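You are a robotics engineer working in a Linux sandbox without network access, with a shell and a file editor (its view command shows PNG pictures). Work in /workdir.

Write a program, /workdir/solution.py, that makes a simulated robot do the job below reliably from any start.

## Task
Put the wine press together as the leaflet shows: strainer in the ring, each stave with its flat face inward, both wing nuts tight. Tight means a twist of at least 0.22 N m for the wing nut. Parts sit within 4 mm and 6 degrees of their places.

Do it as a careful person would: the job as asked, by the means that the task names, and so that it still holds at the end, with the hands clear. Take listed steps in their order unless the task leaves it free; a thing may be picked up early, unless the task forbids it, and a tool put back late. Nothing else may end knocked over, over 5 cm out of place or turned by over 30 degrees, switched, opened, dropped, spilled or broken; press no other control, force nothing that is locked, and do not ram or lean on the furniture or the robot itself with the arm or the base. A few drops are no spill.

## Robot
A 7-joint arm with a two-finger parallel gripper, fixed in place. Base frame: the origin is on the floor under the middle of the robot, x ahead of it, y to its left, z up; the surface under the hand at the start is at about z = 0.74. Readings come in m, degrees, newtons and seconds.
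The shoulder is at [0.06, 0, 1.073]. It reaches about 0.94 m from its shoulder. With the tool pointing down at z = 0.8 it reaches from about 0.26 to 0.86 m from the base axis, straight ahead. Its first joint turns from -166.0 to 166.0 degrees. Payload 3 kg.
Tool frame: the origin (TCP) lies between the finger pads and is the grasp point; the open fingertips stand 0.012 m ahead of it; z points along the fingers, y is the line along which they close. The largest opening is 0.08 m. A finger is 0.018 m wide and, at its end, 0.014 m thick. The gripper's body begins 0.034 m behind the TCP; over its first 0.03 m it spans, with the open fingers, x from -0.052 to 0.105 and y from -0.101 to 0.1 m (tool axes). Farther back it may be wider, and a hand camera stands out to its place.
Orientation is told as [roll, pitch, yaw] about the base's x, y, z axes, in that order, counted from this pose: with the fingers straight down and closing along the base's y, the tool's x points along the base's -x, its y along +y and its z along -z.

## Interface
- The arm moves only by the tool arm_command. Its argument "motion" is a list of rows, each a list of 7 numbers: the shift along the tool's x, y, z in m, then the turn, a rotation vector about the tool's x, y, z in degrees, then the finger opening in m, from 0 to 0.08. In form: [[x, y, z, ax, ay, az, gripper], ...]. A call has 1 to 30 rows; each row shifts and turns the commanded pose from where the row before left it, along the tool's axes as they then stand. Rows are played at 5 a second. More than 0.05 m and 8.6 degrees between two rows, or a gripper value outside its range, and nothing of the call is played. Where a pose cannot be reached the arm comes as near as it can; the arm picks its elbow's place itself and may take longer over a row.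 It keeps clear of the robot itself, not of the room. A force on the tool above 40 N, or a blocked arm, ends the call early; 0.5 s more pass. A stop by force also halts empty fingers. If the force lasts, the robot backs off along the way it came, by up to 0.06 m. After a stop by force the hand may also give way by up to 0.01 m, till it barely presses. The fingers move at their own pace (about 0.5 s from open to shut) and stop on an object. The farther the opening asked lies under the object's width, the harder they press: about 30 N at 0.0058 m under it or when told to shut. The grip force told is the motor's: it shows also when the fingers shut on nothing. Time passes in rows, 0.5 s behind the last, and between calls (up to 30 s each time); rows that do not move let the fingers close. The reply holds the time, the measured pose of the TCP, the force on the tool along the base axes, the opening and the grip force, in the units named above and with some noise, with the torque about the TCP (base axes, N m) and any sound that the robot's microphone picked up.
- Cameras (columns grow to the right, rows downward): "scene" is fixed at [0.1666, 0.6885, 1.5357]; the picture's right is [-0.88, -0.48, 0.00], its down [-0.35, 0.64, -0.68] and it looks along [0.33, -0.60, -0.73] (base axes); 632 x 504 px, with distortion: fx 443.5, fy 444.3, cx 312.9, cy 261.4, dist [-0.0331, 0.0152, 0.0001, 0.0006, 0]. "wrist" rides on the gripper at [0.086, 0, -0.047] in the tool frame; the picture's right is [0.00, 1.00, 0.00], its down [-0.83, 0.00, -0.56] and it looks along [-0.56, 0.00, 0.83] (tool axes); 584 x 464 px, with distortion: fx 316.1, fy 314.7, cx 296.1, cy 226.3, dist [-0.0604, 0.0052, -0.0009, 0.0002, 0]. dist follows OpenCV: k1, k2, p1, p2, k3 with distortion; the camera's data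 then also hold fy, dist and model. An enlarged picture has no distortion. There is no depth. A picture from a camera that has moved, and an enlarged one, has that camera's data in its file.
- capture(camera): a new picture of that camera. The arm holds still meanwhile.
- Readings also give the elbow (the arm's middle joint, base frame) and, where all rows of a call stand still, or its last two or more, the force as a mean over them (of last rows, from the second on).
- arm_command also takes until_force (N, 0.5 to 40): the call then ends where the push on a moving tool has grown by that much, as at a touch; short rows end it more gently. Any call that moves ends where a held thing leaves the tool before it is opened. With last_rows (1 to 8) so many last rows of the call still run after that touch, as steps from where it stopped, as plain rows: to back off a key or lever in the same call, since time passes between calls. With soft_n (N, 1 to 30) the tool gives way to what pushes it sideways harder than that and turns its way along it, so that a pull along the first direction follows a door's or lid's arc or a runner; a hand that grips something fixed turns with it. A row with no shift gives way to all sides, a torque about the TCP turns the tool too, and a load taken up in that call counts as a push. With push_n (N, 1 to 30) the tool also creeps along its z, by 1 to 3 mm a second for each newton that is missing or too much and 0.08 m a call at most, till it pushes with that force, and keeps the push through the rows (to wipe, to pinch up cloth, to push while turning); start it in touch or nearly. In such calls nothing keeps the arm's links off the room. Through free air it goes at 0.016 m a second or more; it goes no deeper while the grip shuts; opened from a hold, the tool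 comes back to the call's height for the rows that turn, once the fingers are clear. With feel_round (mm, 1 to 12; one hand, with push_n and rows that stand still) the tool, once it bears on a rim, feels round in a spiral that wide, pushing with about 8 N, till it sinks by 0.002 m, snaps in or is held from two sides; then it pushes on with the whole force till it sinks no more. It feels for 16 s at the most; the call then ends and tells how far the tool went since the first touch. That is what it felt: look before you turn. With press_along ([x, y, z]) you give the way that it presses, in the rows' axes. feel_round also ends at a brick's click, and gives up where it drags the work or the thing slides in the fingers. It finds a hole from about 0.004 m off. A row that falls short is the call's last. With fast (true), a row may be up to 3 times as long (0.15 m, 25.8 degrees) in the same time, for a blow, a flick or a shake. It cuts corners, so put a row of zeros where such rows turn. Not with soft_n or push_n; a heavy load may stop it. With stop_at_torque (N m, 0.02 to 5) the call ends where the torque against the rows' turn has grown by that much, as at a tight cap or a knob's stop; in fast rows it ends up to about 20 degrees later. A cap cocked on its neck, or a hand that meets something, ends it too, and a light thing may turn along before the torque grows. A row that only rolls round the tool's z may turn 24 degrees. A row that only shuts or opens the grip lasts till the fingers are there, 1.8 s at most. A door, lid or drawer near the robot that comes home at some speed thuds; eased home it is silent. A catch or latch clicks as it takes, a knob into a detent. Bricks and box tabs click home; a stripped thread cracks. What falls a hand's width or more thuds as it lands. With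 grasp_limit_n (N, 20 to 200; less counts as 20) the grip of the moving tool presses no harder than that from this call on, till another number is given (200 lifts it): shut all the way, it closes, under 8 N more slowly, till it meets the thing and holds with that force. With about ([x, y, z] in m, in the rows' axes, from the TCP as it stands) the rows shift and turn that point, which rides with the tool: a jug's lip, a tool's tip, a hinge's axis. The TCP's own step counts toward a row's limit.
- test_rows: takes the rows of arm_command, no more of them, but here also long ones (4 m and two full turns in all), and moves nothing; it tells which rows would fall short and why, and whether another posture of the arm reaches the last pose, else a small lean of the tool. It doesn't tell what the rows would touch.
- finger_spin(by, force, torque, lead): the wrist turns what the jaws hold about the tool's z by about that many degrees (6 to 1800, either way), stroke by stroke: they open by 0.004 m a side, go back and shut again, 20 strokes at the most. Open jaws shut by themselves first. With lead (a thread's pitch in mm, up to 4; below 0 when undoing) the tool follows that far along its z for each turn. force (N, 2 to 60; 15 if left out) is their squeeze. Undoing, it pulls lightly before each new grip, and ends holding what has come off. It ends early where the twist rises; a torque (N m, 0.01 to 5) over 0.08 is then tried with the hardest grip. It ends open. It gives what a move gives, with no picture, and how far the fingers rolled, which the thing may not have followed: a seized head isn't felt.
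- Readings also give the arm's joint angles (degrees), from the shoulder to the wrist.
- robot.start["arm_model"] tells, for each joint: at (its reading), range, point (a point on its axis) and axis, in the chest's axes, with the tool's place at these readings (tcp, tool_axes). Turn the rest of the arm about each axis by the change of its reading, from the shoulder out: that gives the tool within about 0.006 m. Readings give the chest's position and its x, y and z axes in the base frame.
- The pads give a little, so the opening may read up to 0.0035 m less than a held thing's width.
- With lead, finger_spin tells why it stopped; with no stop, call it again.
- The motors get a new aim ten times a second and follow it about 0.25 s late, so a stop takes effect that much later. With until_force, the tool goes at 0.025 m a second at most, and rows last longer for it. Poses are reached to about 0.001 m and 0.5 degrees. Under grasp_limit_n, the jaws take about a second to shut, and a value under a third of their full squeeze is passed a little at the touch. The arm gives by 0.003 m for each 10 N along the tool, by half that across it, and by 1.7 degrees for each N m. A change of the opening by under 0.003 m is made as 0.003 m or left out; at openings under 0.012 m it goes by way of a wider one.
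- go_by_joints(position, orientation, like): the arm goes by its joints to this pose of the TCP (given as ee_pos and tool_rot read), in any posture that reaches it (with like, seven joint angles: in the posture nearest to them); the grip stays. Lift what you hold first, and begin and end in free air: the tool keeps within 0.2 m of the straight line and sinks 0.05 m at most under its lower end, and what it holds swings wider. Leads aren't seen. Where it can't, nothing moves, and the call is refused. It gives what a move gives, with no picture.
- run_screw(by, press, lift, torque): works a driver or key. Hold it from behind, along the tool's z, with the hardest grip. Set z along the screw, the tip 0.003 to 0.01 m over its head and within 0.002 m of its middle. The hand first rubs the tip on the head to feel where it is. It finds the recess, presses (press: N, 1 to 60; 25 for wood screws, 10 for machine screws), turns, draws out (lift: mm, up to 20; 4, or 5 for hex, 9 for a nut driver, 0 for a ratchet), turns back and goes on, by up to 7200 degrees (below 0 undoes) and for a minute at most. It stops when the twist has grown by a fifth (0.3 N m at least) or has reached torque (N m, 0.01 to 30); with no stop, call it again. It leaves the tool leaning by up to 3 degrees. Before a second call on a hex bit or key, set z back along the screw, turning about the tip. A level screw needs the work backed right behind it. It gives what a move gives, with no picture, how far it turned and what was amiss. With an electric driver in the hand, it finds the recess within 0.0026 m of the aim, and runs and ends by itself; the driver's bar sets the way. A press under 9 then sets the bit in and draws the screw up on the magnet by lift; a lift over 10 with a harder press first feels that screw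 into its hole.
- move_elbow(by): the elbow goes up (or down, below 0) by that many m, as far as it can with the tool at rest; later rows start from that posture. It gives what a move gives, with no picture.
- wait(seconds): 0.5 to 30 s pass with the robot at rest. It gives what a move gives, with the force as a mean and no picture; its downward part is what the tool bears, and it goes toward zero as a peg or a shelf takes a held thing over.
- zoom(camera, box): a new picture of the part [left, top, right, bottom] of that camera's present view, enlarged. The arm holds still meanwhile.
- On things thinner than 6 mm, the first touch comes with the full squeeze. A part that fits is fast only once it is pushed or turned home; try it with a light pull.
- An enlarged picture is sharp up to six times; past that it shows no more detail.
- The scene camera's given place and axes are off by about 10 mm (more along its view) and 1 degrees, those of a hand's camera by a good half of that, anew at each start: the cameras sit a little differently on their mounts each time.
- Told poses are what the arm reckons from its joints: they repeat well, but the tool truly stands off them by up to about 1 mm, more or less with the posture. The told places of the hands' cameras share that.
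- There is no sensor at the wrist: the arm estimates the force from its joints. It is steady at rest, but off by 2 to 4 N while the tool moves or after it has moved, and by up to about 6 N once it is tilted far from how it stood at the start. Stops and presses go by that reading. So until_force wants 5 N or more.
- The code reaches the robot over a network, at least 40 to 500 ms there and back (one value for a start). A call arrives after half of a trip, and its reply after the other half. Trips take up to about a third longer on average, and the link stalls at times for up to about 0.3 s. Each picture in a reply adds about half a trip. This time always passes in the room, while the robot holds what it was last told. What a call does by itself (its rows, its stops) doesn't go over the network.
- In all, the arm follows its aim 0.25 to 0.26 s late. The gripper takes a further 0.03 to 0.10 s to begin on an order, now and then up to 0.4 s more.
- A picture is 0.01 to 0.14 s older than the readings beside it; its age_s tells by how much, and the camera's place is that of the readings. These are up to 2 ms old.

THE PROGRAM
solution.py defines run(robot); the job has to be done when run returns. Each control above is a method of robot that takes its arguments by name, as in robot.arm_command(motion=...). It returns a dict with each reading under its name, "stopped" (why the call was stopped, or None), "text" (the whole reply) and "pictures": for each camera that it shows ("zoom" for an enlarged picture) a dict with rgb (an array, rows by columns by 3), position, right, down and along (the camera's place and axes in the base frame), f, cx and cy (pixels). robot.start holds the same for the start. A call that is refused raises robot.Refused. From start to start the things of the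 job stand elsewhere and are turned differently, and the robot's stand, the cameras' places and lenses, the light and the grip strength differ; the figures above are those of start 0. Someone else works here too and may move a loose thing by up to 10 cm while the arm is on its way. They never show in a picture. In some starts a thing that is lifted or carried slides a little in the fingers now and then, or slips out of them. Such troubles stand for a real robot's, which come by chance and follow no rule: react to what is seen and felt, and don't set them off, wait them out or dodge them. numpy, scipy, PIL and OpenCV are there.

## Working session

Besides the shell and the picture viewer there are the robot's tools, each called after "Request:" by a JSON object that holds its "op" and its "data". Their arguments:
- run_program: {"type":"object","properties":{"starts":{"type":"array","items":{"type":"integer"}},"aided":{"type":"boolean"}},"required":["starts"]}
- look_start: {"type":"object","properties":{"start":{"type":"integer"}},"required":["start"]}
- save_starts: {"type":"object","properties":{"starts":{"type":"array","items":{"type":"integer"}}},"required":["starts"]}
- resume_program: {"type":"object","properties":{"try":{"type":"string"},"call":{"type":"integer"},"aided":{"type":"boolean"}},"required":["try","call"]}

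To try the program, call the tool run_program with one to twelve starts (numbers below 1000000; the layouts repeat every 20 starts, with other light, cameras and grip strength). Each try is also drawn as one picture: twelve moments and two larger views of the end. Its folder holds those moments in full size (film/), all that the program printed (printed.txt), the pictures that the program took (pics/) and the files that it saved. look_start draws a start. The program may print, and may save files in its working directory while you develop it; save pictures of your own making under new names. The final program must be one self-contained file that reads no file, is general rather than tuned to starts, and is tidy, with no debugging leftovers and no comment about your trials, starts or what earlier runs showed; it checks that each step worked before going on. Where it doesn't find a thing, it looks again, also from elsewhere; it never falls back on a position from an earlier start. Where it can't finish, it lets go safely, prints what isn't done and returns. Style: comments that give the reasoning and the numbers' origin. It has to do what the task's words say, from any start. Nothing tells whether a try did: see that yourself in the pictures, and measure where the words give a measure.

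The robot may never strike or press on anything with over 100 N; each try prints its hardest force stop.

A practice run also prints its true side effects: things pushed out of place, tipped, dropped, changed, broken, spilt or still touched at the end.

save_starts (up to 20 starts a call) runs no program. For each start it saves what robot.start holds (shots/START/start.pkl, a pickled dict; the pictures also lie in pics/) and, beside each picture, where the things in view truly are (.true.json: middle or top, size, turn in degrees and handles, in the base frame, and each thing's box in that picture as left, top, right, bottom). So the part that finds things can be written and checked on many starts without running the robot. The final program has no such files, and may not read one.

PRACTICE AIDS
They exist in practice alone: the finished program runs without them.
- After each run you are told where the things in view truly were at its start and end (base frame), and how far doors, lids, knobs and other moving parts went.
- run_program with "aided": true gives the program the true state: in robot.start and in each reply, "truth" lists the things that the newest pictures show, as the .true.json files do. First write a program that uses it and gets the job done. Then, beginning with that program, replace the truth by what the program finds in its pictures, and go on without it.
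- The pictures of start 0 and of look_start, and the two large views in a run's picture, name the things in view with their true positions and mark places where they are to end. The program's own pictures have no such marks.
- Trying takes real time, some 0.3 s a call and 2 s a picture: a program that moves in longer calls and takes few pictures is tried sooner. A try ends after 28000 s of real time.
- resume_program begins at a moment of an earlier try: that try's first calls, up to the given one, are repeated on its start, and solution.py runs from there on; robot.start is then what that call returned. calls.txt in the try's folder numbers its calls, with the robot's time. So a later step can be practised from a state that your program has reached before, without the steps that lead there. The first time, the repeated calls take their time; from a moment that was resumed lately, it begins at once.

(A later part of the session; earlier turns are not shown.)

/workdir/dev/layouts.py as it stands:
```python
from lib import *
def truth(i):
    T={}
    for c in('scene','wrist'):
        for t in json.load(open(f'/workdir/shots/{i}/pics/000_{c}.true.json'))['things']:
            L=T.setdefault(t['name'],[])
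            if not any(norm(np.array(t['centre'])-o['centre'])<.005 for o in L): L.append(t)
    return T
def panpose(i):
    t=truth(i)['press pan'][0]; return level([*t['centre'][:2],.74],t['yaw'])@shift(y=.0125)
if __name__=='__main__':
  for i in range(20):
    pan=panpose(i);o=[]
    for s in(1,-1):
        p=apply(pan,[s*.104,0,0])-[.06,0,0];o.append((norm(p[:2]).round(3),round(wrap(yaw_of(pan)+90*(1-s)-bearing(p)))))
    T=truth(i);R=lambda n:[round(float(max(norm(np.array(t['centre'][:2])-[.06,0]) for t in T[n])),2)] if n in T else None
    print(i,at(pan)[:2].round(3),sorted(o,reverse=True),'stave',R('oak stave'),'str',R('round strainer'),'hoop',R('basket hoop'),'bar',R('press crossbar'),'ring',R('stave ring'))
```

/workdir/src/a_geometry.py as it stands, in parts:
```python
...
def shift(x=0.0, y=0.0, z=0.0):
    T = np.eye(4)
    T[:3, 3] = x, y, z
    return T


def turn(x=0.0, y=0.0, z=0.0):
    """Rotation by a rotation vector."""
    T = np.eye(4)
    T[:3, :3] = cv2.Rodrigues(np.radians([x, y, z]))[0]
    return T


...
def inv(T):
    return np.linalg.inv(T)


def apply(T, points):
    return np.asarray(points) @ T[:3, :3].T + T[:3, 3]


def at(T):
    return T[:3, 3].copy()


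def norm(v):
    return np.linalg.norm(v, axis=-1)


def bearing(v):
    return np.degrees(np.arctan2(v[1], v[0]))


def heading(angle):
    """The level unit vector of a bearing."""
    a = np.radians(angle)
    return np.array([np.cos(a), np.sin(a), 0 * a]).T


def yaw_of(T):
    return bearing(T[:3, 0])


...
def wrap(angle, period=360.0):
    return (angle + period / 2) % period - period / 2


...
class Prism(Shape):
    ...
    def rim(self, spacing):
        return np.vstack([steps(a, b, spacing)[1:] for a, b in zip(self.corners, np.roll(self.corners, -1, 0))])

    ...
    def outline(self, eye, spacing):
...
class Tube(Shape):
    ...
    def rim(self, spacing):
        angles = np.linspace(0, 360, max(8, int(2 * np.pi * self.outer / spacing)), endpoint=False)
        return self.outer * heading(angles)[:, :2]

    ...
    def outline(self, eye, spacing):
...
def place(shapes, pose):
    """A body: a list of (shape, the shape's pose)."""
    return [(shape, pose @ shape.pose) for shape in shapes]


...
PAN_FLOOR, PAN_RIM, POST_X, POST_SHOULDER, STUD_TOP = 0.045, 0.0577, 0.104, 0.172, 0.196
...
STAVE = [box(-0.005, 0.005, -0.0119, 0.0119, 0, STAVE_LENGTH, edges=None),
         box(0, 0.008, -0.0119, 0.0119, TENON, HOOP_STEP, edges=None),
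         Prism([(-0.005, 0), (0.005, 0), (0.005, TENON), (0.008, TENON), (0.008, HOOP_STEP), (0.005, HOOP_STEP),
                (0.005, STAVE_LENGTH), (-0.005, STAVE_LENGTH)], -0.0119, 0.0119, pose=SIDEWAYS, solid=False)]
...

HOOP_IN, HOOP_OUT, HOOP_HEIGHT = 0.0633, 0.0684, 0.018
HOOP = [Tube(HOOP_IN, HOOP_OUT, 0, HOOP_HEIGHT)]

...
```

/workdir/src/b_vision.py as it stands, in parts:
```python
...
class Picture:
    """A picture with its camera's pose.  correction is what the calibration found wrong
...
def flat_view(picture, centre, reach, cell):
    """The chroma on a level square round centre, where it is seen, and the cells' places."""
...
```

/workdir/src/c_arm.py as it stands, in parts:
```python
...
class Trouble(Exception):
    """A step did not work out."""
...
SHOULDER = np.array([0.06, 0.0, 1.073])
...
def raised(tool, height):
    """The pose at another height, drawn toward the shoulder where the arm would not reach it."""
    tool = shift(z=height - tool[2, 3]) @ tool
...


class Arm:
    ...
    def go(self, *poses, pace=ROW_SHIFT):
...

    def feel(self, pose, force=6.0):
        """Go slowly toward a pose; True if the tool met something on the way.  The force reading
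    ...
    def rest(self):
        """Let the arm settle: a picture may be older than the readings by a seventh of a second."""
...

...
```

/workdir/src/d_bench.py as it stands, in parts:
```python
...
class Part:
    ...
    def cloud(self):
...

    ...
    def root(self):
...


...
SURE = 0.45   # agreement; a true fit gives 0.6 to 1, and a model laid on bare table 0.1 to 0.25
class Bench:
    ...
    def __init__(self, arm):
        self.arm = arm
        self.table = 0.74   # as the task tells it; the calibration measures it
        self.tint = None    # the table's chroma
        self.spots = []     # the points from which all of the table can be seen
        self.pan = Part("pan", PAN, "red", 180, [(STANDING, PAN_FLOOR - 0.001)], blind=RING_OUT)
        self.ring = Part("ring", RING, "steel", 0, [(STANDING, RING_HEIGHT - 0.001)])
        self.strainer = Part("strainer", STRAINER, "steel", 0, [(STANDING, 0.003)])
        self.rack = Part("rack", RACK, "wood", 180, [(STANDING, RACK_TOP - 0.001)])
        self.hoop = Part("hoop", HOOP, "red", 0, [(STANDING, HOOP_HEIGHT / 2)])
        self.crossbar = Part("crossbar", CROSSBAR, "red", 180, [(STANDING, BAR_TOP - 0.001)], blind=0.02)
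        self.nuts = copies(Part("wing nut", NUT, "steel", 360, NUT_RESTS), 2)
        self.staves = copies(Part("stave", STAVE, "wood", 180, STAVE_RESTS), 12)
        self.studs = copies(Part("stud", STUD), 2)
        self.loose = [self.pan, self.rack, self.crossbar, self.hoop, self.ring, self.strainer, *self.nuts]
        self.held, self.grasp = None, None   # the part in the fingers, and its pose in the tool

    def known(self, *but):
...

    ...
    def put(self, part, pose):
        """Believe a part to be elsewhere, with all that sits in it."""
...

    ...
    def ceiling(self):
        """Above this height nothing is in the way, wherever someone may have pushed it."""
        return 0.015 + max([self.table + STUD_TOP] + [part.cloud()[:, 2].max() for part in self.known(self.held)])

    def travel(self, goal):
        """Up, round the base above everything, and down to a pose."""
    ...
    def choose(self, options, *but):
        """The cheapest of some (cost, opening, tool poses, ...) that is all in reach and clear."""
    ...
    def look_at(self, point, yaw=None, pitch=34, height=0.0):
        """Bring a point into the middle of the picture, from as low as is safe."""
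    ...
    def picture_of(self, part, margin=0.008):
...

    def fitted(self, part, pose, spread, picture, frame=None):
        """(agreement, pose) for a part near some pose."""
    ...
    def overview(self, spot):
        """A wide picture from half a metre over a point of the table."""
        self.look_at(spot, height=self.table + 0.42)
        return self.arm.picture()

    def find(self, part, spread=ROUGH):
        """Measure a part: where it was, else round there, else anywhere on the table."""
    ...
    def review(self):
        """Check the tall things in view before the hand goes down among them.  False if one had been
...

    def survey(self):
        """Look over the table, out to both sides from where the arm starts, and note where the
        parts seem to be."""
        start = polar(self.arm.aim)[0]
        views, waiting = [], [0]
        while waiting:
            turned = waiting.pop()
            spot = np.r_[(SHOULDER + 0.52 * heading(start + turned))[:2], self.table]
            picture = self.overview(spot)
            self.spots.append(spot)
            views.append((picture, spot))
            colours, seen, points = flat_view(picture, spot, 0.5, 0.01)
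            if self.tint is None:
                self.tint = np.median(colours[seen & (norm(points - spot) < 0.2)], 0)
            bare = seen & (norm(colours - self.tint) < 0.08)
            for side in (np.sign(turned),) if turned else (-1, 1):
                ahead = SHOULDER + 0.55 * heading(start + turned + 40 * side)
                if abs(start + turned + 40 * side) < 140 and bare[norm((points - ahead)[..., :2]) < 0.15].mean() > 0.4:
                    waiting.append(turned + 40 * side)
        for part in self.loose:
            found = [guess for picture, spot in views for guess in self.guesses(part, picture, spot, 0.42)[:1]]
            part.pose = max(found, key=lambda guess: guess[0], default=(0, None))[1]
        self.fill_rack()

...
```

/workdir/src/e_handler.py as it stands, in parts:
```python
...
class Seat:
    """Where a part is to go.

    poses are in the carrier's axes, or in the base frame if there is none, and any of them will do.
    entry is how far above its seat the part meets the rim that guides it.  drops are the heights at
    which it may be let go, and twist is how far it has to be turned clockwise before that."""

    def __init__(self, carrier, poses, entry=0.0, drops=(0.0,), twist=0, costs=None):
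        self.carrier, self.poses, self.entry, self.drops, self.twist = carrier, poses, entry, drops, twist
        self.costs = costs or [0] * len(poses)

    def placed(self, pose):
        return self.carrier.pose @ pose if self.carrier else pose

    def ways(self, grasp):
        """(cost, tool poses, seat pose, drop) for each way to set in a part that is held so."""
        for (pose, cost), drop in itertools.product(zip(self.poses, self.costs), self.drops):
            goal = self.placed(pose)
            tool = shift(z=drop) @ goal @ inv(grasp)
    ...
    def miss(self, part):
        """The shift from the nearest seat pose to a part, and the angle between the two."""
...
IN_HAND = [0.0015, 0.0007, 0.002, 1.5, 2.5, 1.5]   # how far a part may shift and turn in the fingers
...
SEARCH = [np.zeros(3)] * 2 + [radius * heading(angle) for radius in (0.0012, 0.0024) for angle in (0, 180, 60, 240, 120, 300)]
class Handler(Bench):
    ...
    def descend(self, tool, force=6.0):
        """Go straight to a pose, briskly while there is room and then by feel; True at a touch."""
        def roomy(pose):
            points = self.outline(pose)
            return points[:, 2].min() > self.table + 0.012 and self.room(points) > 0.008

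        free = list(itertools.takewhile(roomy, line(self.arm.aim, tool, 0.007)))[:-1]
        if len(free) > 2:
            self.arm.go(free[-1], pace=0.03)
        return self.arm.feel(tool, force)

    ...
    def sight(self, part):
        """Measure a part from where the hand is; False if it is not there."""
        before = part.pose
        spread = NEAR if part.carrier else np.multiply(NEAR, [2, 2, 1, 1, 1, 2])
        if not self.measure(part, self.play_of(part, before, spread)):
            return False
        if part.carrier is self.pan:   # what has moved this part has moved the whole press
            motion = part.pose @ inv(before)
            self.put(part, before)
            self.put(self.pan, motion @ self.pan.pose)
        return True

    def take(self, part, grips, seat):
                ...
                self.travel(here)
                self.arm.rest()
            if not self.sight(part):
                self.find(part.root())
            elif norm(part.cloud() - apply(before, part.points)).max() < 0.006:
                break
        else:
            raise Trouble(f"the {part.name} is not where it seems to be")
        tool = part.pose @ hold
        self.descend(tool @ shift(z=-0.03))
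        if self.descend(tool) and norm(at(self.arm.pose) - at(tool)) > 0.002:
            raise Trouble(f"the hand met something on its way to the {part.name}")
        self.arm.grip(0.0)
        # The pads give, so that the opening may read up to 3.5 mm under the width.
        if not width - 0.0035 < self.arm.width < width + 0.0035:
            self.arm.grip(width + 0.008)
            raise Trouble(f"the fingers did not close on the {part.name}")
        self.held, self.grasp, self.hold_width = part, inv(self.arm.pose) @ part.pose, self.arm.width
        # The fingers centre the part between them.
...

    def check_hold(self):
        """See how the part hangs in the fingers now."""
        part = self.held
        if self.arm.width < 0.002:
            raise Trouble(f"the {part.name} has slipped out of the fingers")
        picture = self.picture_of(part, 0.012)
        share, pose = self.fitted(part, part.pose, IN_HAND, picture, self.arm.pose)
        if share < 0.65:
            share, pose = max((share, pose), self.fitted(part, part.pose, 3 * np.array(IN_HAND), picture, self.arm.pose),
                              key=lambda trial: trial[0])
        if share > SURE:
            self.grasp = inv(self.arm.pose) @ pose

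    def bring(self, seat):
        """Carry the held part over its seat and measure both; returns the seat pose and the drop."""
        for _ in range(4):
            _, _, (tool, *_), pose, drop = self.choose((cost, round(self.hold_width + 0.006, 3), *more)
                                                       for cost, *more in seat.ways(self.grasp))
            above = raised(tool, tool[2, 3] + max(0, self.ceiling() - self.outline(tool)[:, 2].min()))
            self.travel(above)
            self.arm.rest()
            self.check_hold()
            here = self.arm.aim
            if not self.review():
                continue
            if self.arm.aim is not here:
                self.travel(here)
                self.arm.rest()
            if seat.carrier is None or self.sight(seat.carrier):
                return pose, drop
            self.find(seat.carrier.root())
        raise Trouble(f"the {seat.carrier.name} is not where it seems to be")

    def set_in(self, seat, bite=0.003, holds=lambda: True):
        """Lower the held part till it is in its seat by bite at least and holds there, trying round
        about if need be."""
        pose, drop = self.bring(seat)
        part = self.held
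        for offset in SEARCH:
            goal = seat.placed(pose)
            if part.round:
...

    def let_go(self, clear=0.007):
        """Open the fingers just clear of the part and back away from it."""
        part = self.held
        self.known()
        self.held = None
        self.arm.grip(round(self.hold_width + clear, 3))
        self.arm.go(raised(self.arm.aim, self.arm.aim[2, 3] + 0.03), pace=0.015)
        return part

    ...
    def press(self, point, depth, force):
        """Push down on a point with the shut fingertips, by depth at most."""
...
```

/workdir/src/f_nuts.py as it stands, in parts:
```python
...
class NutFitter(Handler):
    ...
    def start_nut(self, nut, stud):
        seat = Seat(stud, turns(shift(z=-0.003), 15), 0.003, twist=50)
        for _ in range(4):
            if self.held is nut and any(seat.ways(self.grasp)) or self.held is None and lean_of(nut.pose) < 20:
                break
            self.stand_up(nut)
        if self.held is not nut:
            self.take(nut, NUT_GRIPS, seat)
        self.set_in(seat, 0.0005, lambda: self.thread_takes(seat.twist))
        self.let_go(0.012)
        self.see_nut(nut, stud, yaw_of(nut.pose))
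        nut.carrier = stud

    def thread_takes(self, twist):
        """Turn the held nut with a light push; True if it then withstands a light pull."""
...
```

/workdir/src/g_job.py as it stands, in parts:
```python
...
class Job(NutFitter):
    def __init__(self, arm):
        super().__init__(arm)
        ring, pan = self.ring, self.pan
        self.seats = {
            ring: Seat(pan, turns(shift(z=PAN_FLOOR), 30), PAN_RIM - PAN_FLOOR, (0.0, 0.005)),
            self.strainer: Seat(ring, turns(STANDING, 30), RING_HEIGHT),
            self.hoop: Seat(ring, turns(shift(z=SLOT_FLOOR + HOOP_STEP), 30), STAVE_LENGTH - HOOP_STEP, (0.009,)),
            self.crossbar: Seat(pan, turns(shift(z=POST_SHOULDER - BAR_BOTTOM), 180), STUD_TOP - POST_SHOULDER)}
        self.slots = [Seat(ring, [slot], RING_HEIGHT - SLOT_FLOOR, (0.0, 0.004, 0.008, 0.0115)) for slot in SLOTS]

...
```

View /workdir/v/a.jpg

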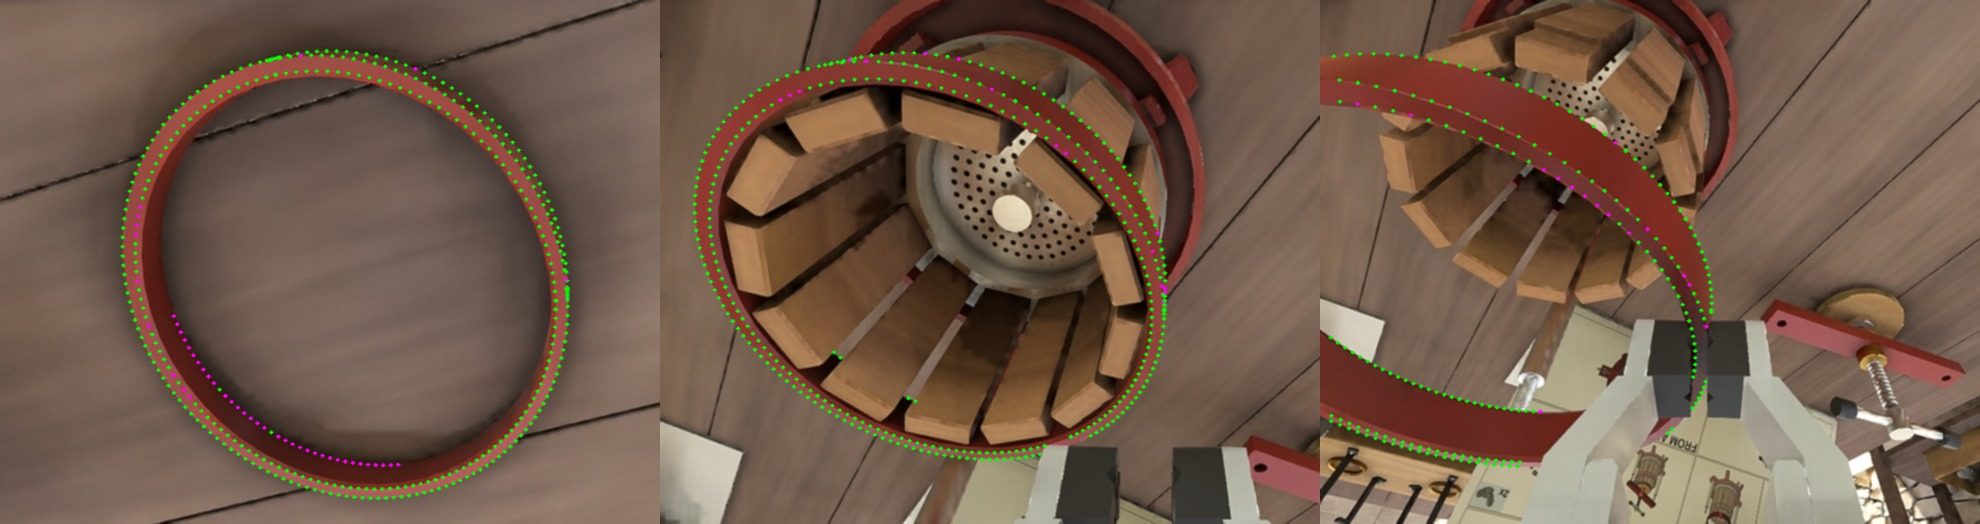

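```bash
cd /workdir/dev && python3 - <<'E'
from layouts import *
for i in range(20):
    T=truth(i); s=pickle.load(open(f'/workdir/shots/{i}/start.pkl','rb'))['pictures']['scene']
    p=np.array(s['position']);a=np.array(s['along']);aim=p+a*(.74-p[2])/a[2]; c=bearing(aim-SHOULDER)
    b=[wrap(bearing(np.array(t['centre'])-SHOULDER)-c) for L in T.values() for t in L]
    print(i,len(T['oak stave']),sorted(set(round(t['yaw']) for t in T['oak stave'])),'centre',round(c),round(norm((aim-SHOULDER)[:2]),2),'span',round(min(b)),round(max(b)))
E
tail -12 ../runs/017_start0/calls.txt >/dev/null; grep -n "left the tool" ../runs/017_start0/log.txt | cut -c1-200; grep -n -B6 "left the tool" ../runs/017_start0/log.txt | head -12 | cut -c1-170
```

```text
0 12 [-162] centre 5 0.47 span -53 43
1 12 [-128] centre 53 0.54 span -39 44
2 12 [-141] centre 52 0.54 span -44 40
3 12 [-124] centre 62 0.54 span -48 35
4 12 [-169] centre 65 0.49 span -58 37
5 12 [176] centre 9 0.48 span -48 40
6 12 [-154] centre 51 0.6 span -42 39
7 12 [-134] centre 65 0.59 span -54 36
8 12 [-121] centre 63 0.52 span -46 35
9 12 [-143] centre 19 0.56 span -59 39
10 12 [140] centre -46 0.46 span -39 49
11 12 [-119] centre 55 0.53 span -38 46
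12 12 [-161] centre 7 0.46 span -43 41
13 12 [-131] centre 78 0.56 span -60 27
14 12 [-140] centre 54 0.57 span -39 40
15 12 [-135] centre 42 0.56 span -30 46
16 12 [-137] centre 58 0.59 span -42 35
17 12 [-114] centre 56 0.56 span -42 41
18 12 [-133] centre 62 0.56 span -45 29
19 12 [-142] centre 62 0.68 span -35 33
117: 180.0 !! bring the arm did not get to its aim (stopped in row 7: the held thing left the tool; the commanded pose is now the measured one)
118: 180.0 !! set_in the arm did not get to its aim (stopped in row 7: the held thing left the tool; the commanded pose is now the measured one)
111- 168.1   fit 051_stave pic 28  0.98 [-0.1 -0.6 -0.5][ 0.2 -0.  -0. ] [[ 0.6128 -0.423   0.7458] yaw -162.0 lean 0.2]
112- 171.9   feel False left [0.1 0.2 0.2] | p [ 0.6126 -0.4226  0.8795] pol [-34.  -0.  -0.] F [-0.1, 3.1, 2.3] T [-0.36, 0.0, -0.23] w 0.0182 
113- 174.0   feel False left [ 0.5 -0.2  0.5] | p [ 0.6122 -0.4224  0.8492] pol [-34.  -0.  -0.] F [1.2, 1.1, 1.8] T [-0.15, 0.15, -0.04] w 0.0182 
114- 176.3   grip 0.0 | p [ 0.6123 -0.4223  0.8492] pol [-34.  -0.  -0.] F [1.3, 1.1, 1.8] T [-0.15, 0.15, -0.03] w 0.0093 
115- 177.6 take stave 11s 
116- 177.6   choose 0.2s cost 0 open 0.015 [[0.49, 59.66, -0.11, -0.06]]
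117: 180.0 !! bring the arm did not get to its aim (stopped in row 7: the held thing left the tool; the commanded pose is now the measured one)
118: 180.0 !! set_in the arm did not get to its aim (stopped in row 7: the held thing left the tool; the commanded pose is now the measured one)
```

```bash
cd /workdir && python3 - <<'E'
import re
def sub(f,a,b,n=1):
    s=open(f).read(); assert s.count(a)>=1,(f,a); open(f,'w').write(s.replace(a,b) if n==0 else s.replace(a,b,n))
A,B,C,D,E_,F,G=['src/'+n for n in ('a_geometry.py','b_vision.py','c_arm.py','d_bench.py','e_handler.py','f_nuts.py','g_job.py')]
sub(A,'''HOOP_IN, HOOP_OUT, HOOP_HEIGHT = 0.0633, 0.0684, 0.018
HOOP = [Tube(HOOP_IN, HOOP_OUT, 0, HOOP_HEIGHT)]''','''# Hoop: its inner edges are chamfered.
HOOP_IN, HOOP_OUT, HOOP_HEIGHT = 0.0635, 0.0684, 0.018
HOOP = [Tube(0.0647, HOOP_OUT, 0, HOOP_HEIGHT), Tube(HOOP_IN, 0.066, 0.002, HOOP_HEIGHT - 0.002, edges=None)]''')
# ceiling
sub(D,'''        self.tint = None    # the table's chroma
''','''        self.tallest = STUD_TOP   # of all that has stood on it
        self.tint = None    # the table's chroma
''')
sub(D,'''        return 0.015 + max([self.table + STUD_TOP] + [part.cloud()[:, 2].max() for part in self.known(self.held)])
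''','''        for part in self.known(self.held):
            self.tallest = max(self.tallest, 0 if part.lost else part.cloud()[:, 2].max() - self.table)
        return self.table + self.tallest + 0.015
''')
# survey
s=open(D).read()
a=s.index('    def survey(self):'); b=s.index('        for part in self.loose:\n            found =')
s=s[:a]+'''    def survey(self):
        """Look over the table and note where the parts seem to be.  The fixed camera is too coarse
        for them, but it is aimed at the work place."""
        scene = Picture(self.arm.robot.start["pictures"]["scene"])
        middle = bearing(apply(scene.pose, [0, 0, (self.table - scene.eye[2]) / scene.pose[2, 2]]) - SHOULDER)
        # A picture spans 70 degrees of the arm's round, so that these overlap by half.
        self.spots = [np.r_[(SHOULDER + 0.54 * heading(np.clip(middle + side, -150, 150)))[:2], self.table]
                      for side in (-36, 0, 36, 72, -72)]
        views = [(self.overview(spot), spot) for spot in self.spots[:3]]
        flats = [flat_view(picture, spot, 0.15, 0.01) for picture, spot in views]
        self.tint = np.median(np.vstack([colours[seen] for colours, seen, _ in flats]), 0)
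'''+s[b:]
open(D,'w').write(s)
sub(D,'''        self.look_at(spot, height=self.table + 0.42)''','''        self.look_at(spot, bearing(spot - SHOULDER), height=self.table + 0.42)''')
# handler
sub(E_,'''    which it may be let go, and twist is how far it has to be turned clockwise before that."""

    def __init__(self, carrier, poses, entry=0.0, drops=(0.0,), twist=0, costs=None):
        self.carrier, self.poses, self.entry, self.drops, self.twist = carrier, poses, entry, drops, twist
        self.costs = costs or [0] * len(poses)
''','''    which it may be let go, and twist is how far it has to be turned clockwise before that.  vantage
    is the step of the tool that brings the seat into sight where the part hides it."""

    def __init__(self, carrier, poses, entry=0.0, drops=(0.0,), twist=0, costs=None, vantage=(0, 0, 0)):
        self.carrier, self.poses, self.entry, self.drops, self.twist = carrier, poses, entry, drops, twist
        self.costs, self.vantage = costs or [0] * len(poses), shift(*vantage)
''')
sub(E_,'''        if part.carrier is self.pan:   # what has moved this part has moved the whole press
            motion = part.pose @ inv(before)
            self.put(part, before)
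            self.put(self.pan, motion @ self.pan.pose)
        return True
''','''        # The ring has 1.5 mm of play in the pan; what has moved it farther has moved the whole press.
        return part is not self.ring or part.carrier is None or norm((at(part.pose) - at(self.pan.pose))[:2]) < 0.003
''')
sub(E_,'''            self.arm.go(free[-1], pace=0.03)''','''            self.arm.go(free[-1], pace=0.022)''')
sub(E_,'''        tool = part.pose @ hold
        self.descend(tool @ shift(z=-0.03))
        if self.descend(tool) and norm(at(self.arm.pose) - at(tool)) > 0.002:''','''        self.descend(part.pose @ hold @ shift(z=-0.035))
        self.arm.rest()
        if not self.sight(part):
            raise Trouble(f"the {part.name} is no longer where it was")
        tool = part.pose @ hold
        self.arm.go(tool @ shift(z=-0.028))
        if self.descend(tool) and norm(at(self.arm.pose) - at(tool)) > 0.002:''')
s=open(E_).read()
a=s.index('    def check_hold(self):'); b=s.index('    def let_go(self')
s=s[:a]+'''    def check_hold(self):
        """See how the part hangs in the fingers now."""
        part = self.held
        if self.arm.width < 0.002:
            raise Trouble(f"the {part.name} has slipped out of the fingers")
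        picture = self.picture_of(part, 0.012)
        # The pads lie flat on a stave, so that it can only slide and pivot between them.
        spread = np.multiply(IN_HAND, [1, 1, 1, 0.15, 1, 0.15] if part.shapes is STAVE else 1)
        trials = [self.fitted(part, part.pose, spread, picture, self.arm.pose)]
        for pivot in (0, 10, -10, 20, -20):
            if max(share for share, _ in trials) < 0.7:
                trials.append(self.fitted(part, self.arm.pose @ turn(y=pivot) @ self.grasp,
                                          spread * [3, 1, 3, 2, 2, 1], picture, self.arm.pose))
        share, pose = max(trials, key=lambda trial: trial[0])
        if share > SURE:
            self.grasp = inv(self.arm.pose) @ pose
        self.known()

    def bring(self, seat):
        """Carry the held part over its seat and measure both; returns the seat pose and the drop."""
        for _ in range(4):
            _, _, (tool, *_), pose, drop = self.choose((cost, round(self.hold_width + 0.006, 3), *more)
                                                       for cost, *more in seat.ways(self.grasp))
            tool = tool @ seat.vantage
            self.travel(raised(tool, tool[2, 3] + max(0, self.ceiling() - self.outline(tool)[:, 2].min())))
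            self.arm.rest()
            self.check_hold()
            here = self.arm.aim
            if not self.review():
                continue
            if self.arm.aim is not here:
                self.travel(here)
                self.arm.rest()
            if seat.carrier is None or self.sight(seat.carrier):
                return pose, drop
            self.find(seat.carrier.root())
        raise Trouble(f"the {seat.carrier.name} is not where it seems to be")

    def set_in(self, seat, holds=None):
        """Lower the held part into its seat, trying round about if it lands on the rim.  holds is
        the test of whether it is in, where its height does not tell."""
        pose, drop = self.bring(seat)
        part = self.held

        def tool_at(height, offset=(0, 0, 0)):
            goal = seat.placed(pose)
            if part.round:
                goal = goal @ turn(z=yaw_of(inv(goal) @ self.arm.pose @ self.grasp))
            return shift(*offset) @ shift(z=height) @ goal @ inv(self.grasp)

        for offset in SEARCH:
            # From just over the rim both are measured again, in the posture that counts.
            hover = tool_at(seat.entry + 0.007) @ seat.vantage
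            self.arm.go(raised(tool_at(0) if hover[2, 3] > self.arm.aim[2, 3] else hover,
                               max(hover[2, 3], self.arm.aim[2, 3])))
            if self.descend(hover):
                raise Trouble(f"the {part.name} met something on its way down")
            self.arm.rest()
            self.check_hold()
            if seat.carrier and not self.sight(seat.carrier):
                raise Trouble(f"the {seat.carrier.name} is no longer where it was")
            self.arm.go(raised(tool_at(0, offset), self.arm.aim[2, 3] - 0.003))
            self.descend(tool_at(drop or -0.002, offset))
            height = self.arm.pose[2, 3] - tool_at(0)[2, 3]
            if drop + 0.002 < height < seat.entry - 0.004:   # past the rim, and held up by friction
                self.arm.feel(tool_at(drop or -0.002, offset), 10)
            self.arm.rest()
            if holds:
                if holds(height):
                    return
            else:
                self.check_hold()   # on a rim it may have given way in the fingers
                gap, angle = seat.miss(part)
                if gap[2] < max(drop + 0.003, seat.entry / 2) and angle < 5:
                    return
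            self.arm.go(raised(self.arm.aim, max(self.arm.aim[2, 3] + 0.005, tool_at(seat.entry + 0.005)[2, 3])),
                        pace=0.01)
        raise Trouble(f"the {part.name} does not go in")

'''+s[b:]
open(E_,'w').write(s)
sub(F,'self.set_in(seat, 0.0005, lambda: self.thread_takes(seat.twist))','self.set_in(seat, lambda height: height < 0.0025 and self.thread_takes(seat.twist))')
sub(G,'''180), STUD_TOP - POST_SHOULDER)}''','''180), STUD_TOP - POST_SHOULDER,
                                vantage=(0.05, 0.04, -0.04))}''')
sub('dev/e5.py',"SKIP=()","SKIP=('ring','strainer','stave','hoop')")
E
./mk.sh dev/dbg.py dev/e5.py
```

```text
(no output)
```

Request:
{"op": "run_program", "data": {"starts": [11,2]}}

```text
start 11: the program ran to its end; ended at 296 s after 230 calls; force stops 1, the hardest at 40 N; side effects: none; picture: runs/019_start11/film.png
truly, at the start (base frame, m): press pan middle [0.335, 0.39, 0.838], turned 132.0 degrees; stave ring middle [0.084, 0.487, 0.75], turned -53.0 degrees; round strainer middle [0.472, 0.5, 0.756], turned -40.0 degrees; oak stave middle [0.523, 0.258, 0.798], turned -119.0 degrees; oak stave middle [0.572, 0.231, 0.798], turned -119.0 degrees; oak stave middle [0.621, 0.204, 0.798], turned -119.0 degrees; oak stave middle [0.67, 0.177, 0.798], turned -119.0 degrees; oak stave middle [0.548, 0.303, 0.798], turned -119.0 degrees; oak stave middle [0.597, 0.276, 0.798], turned -119.0 degrees; oak stave middle [0.646, 0.249, 0.798], turned -119.0 degrees; oak stave middle [0.695, 0.223, 0.798], turned -119.0 degrees; oak stave middle [0.573, 0.349, 0.798], turned -119.0 degrees; oak stave middle [0.622, 0.322, 0.798], turned -119.0 degrees; oak stave middle [0.671, 0.295, 0.798], turned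 -119.0 degrees; oak stave middle [0.72, 0.268, 0.798], turned -119.0 degrees; basket hoop middle [-0.059, 0.661, 0.749], turned -144.0 degrees
truly, at the end (base frame, m): press pan middle [0.335, 0.39, 0.838], turned 132.0 degrees; stave ring middle [0.084, 0.487, 0.75], turned -53.0 degrees; round strainer middle [0.472, 0.5, 0.756], turned -40.0 degrees; oak stave middle [0.523, 0.258, 0.798], turned -119.0 degrees; oak stave middle [0.572, 0.231, 0.798], turned -119.0 degrees; oak stave middle [0.621, 0.204, 0.798], turned -119.0 degrees; oak stave middle [0.67, 0.177, 0.798], turned -119.0 degrees; oak stave middle [0.548, 0.303, 0.798], turned -119.0 degrees; oak stave middle [0.597, 0.276, 0.798], turned -119.0 degrees; oak stave middle [0.646, 0.249, 0.798], turned -119.0 degrees; oak stave middle [0.695, 0.223, 0.798], turned -119.0 degrees; oak stave middle [0.573, 0.349, 0.798], turned -119.0 degrees; oak stave middle [0.622, 0.322, 0.798], turned -119.0 degrees; oak stave middle [0.671, 0.295, 0.798], turned -119.0 degrees; oak stave middle [0.72, 0.268, 0.798], turned -119.0 degrees; basket hoop middle [-0.059, 0.661, 0.749], turned -144.0 degrees
wing nut 1: the wing nut is no longer where it was
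wing nut 1: no pose of the hand is both in reach and clear
wing nut 1: no pose of the hand is both in reach and clear
wing nut 1: no pose of the hand is both in reach and clear
FAILED wing nut 1
wing nut 2: no pose of the hand is both in reach and clear
wing nut 2: no pose of the hand is both in reach and clear
wing nut 2: the hand met something on its way to the wing nut
wing nut 2: no pose of the hand is both in reach and clear
FAILED wing nut 2
real 255

start 2: the program ran to its end; ended at 857 s after 590 calls; force stops 0; side effects: none; picture: runs/019_start2/film.png
truly, at the start (base frame, m): press pan middle [0.381, 0.29, 0.838], turned -22.0 degrees; stave ring middle [0.163, 0.43, 0.75], turned -129.0 degrees; round strainer middle [0.583, 0.417, 0.756], turned -65.0 degrees; oak stave middle [0.586, 0.225, 0.798], turned -141.0 degrees; oak stave middle [0.621, 0.181, 0.798], turned -141.0 degrees; oak stave middle [0.656, 0.137, 0.798], turned -141.0 degrees; oak stave middle [0.691, 0.094, 0.798], turned -141.0 degrees; oak stave middle [0.626, 0.257, 0.798], turned -141.0 degrees; oak stave middle [0.661, 0.213, 0.798], turned -141.0 degrees; oak stave middle [0.697, 0.17, 0.798], turned -141.0 degrees; oak stave middle [0.732, 0.126, 0.798], turned -141.0 degrees; oak stave middle [0.667, 0.29, 0.798], turned -141.0 degrees; oak stave middle [0.702, 0.246, 0.798], turned -141.0 degrees; oak stave middle [0.737, 0.202, 0.798], turned -141.0 degrees; oak stave middle [0.772, 0.159, 0.798], turned -141.0 degrees; basket hoop middle [0.039, 0.591, 0.749], turned 22.0 degrees
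truly, at the end (base frame, m): press pan middle [0.382, 0.288, 0.838], turned -23.0 degrees; stave ring middle [0.163, 0.43, 0.75], turned -129.0 degrees; round strainer middle [0.583, 0.417, 0.756], turned -65.0 degrees; oak stave middle [0.586, 0.225, 0.798], turned -141.0 degrees; oak stave middle [0.621, 0.181, 0.798], turned -141.0 degrees; oak stave middle [0.656, 0.137, 0.798], turned -141.0 degrees; oak stave middle [0.691, 0.094, 0.798], turned -141.0 degrees; oak stave middle [0.626, 0.257, 0.798], turned -141.0 degrees; oak stave middle [0.697, 0.17, 0.798], turned -141.0 degrees; oak stave middle [0.732, 0.126, 0.798], turned -141.0 degrees; oak stave middle [0.667, 0.29, 0.798], turned -141.0 degrees; oak stave middle [0.702, 0.246, 0.798], turned -141.0 degrees; basket hoop middle [0.039, 0.591, 0.749], turned 22.0 degrees; press crossbar middle [0.386, 0.3, 0.943], turned -23.0 degrees; wing nut middle [0.482, 0.258, 0.938], turned -89.0 degrees; wing nut middle [0.291, 0.34, 0.938], turned -94.0 degrees
wing nut 1: the arm did not get to its aim (stopped in row 8: the held thing left the tool; the commanded pose is now the measured one)
real 806
```

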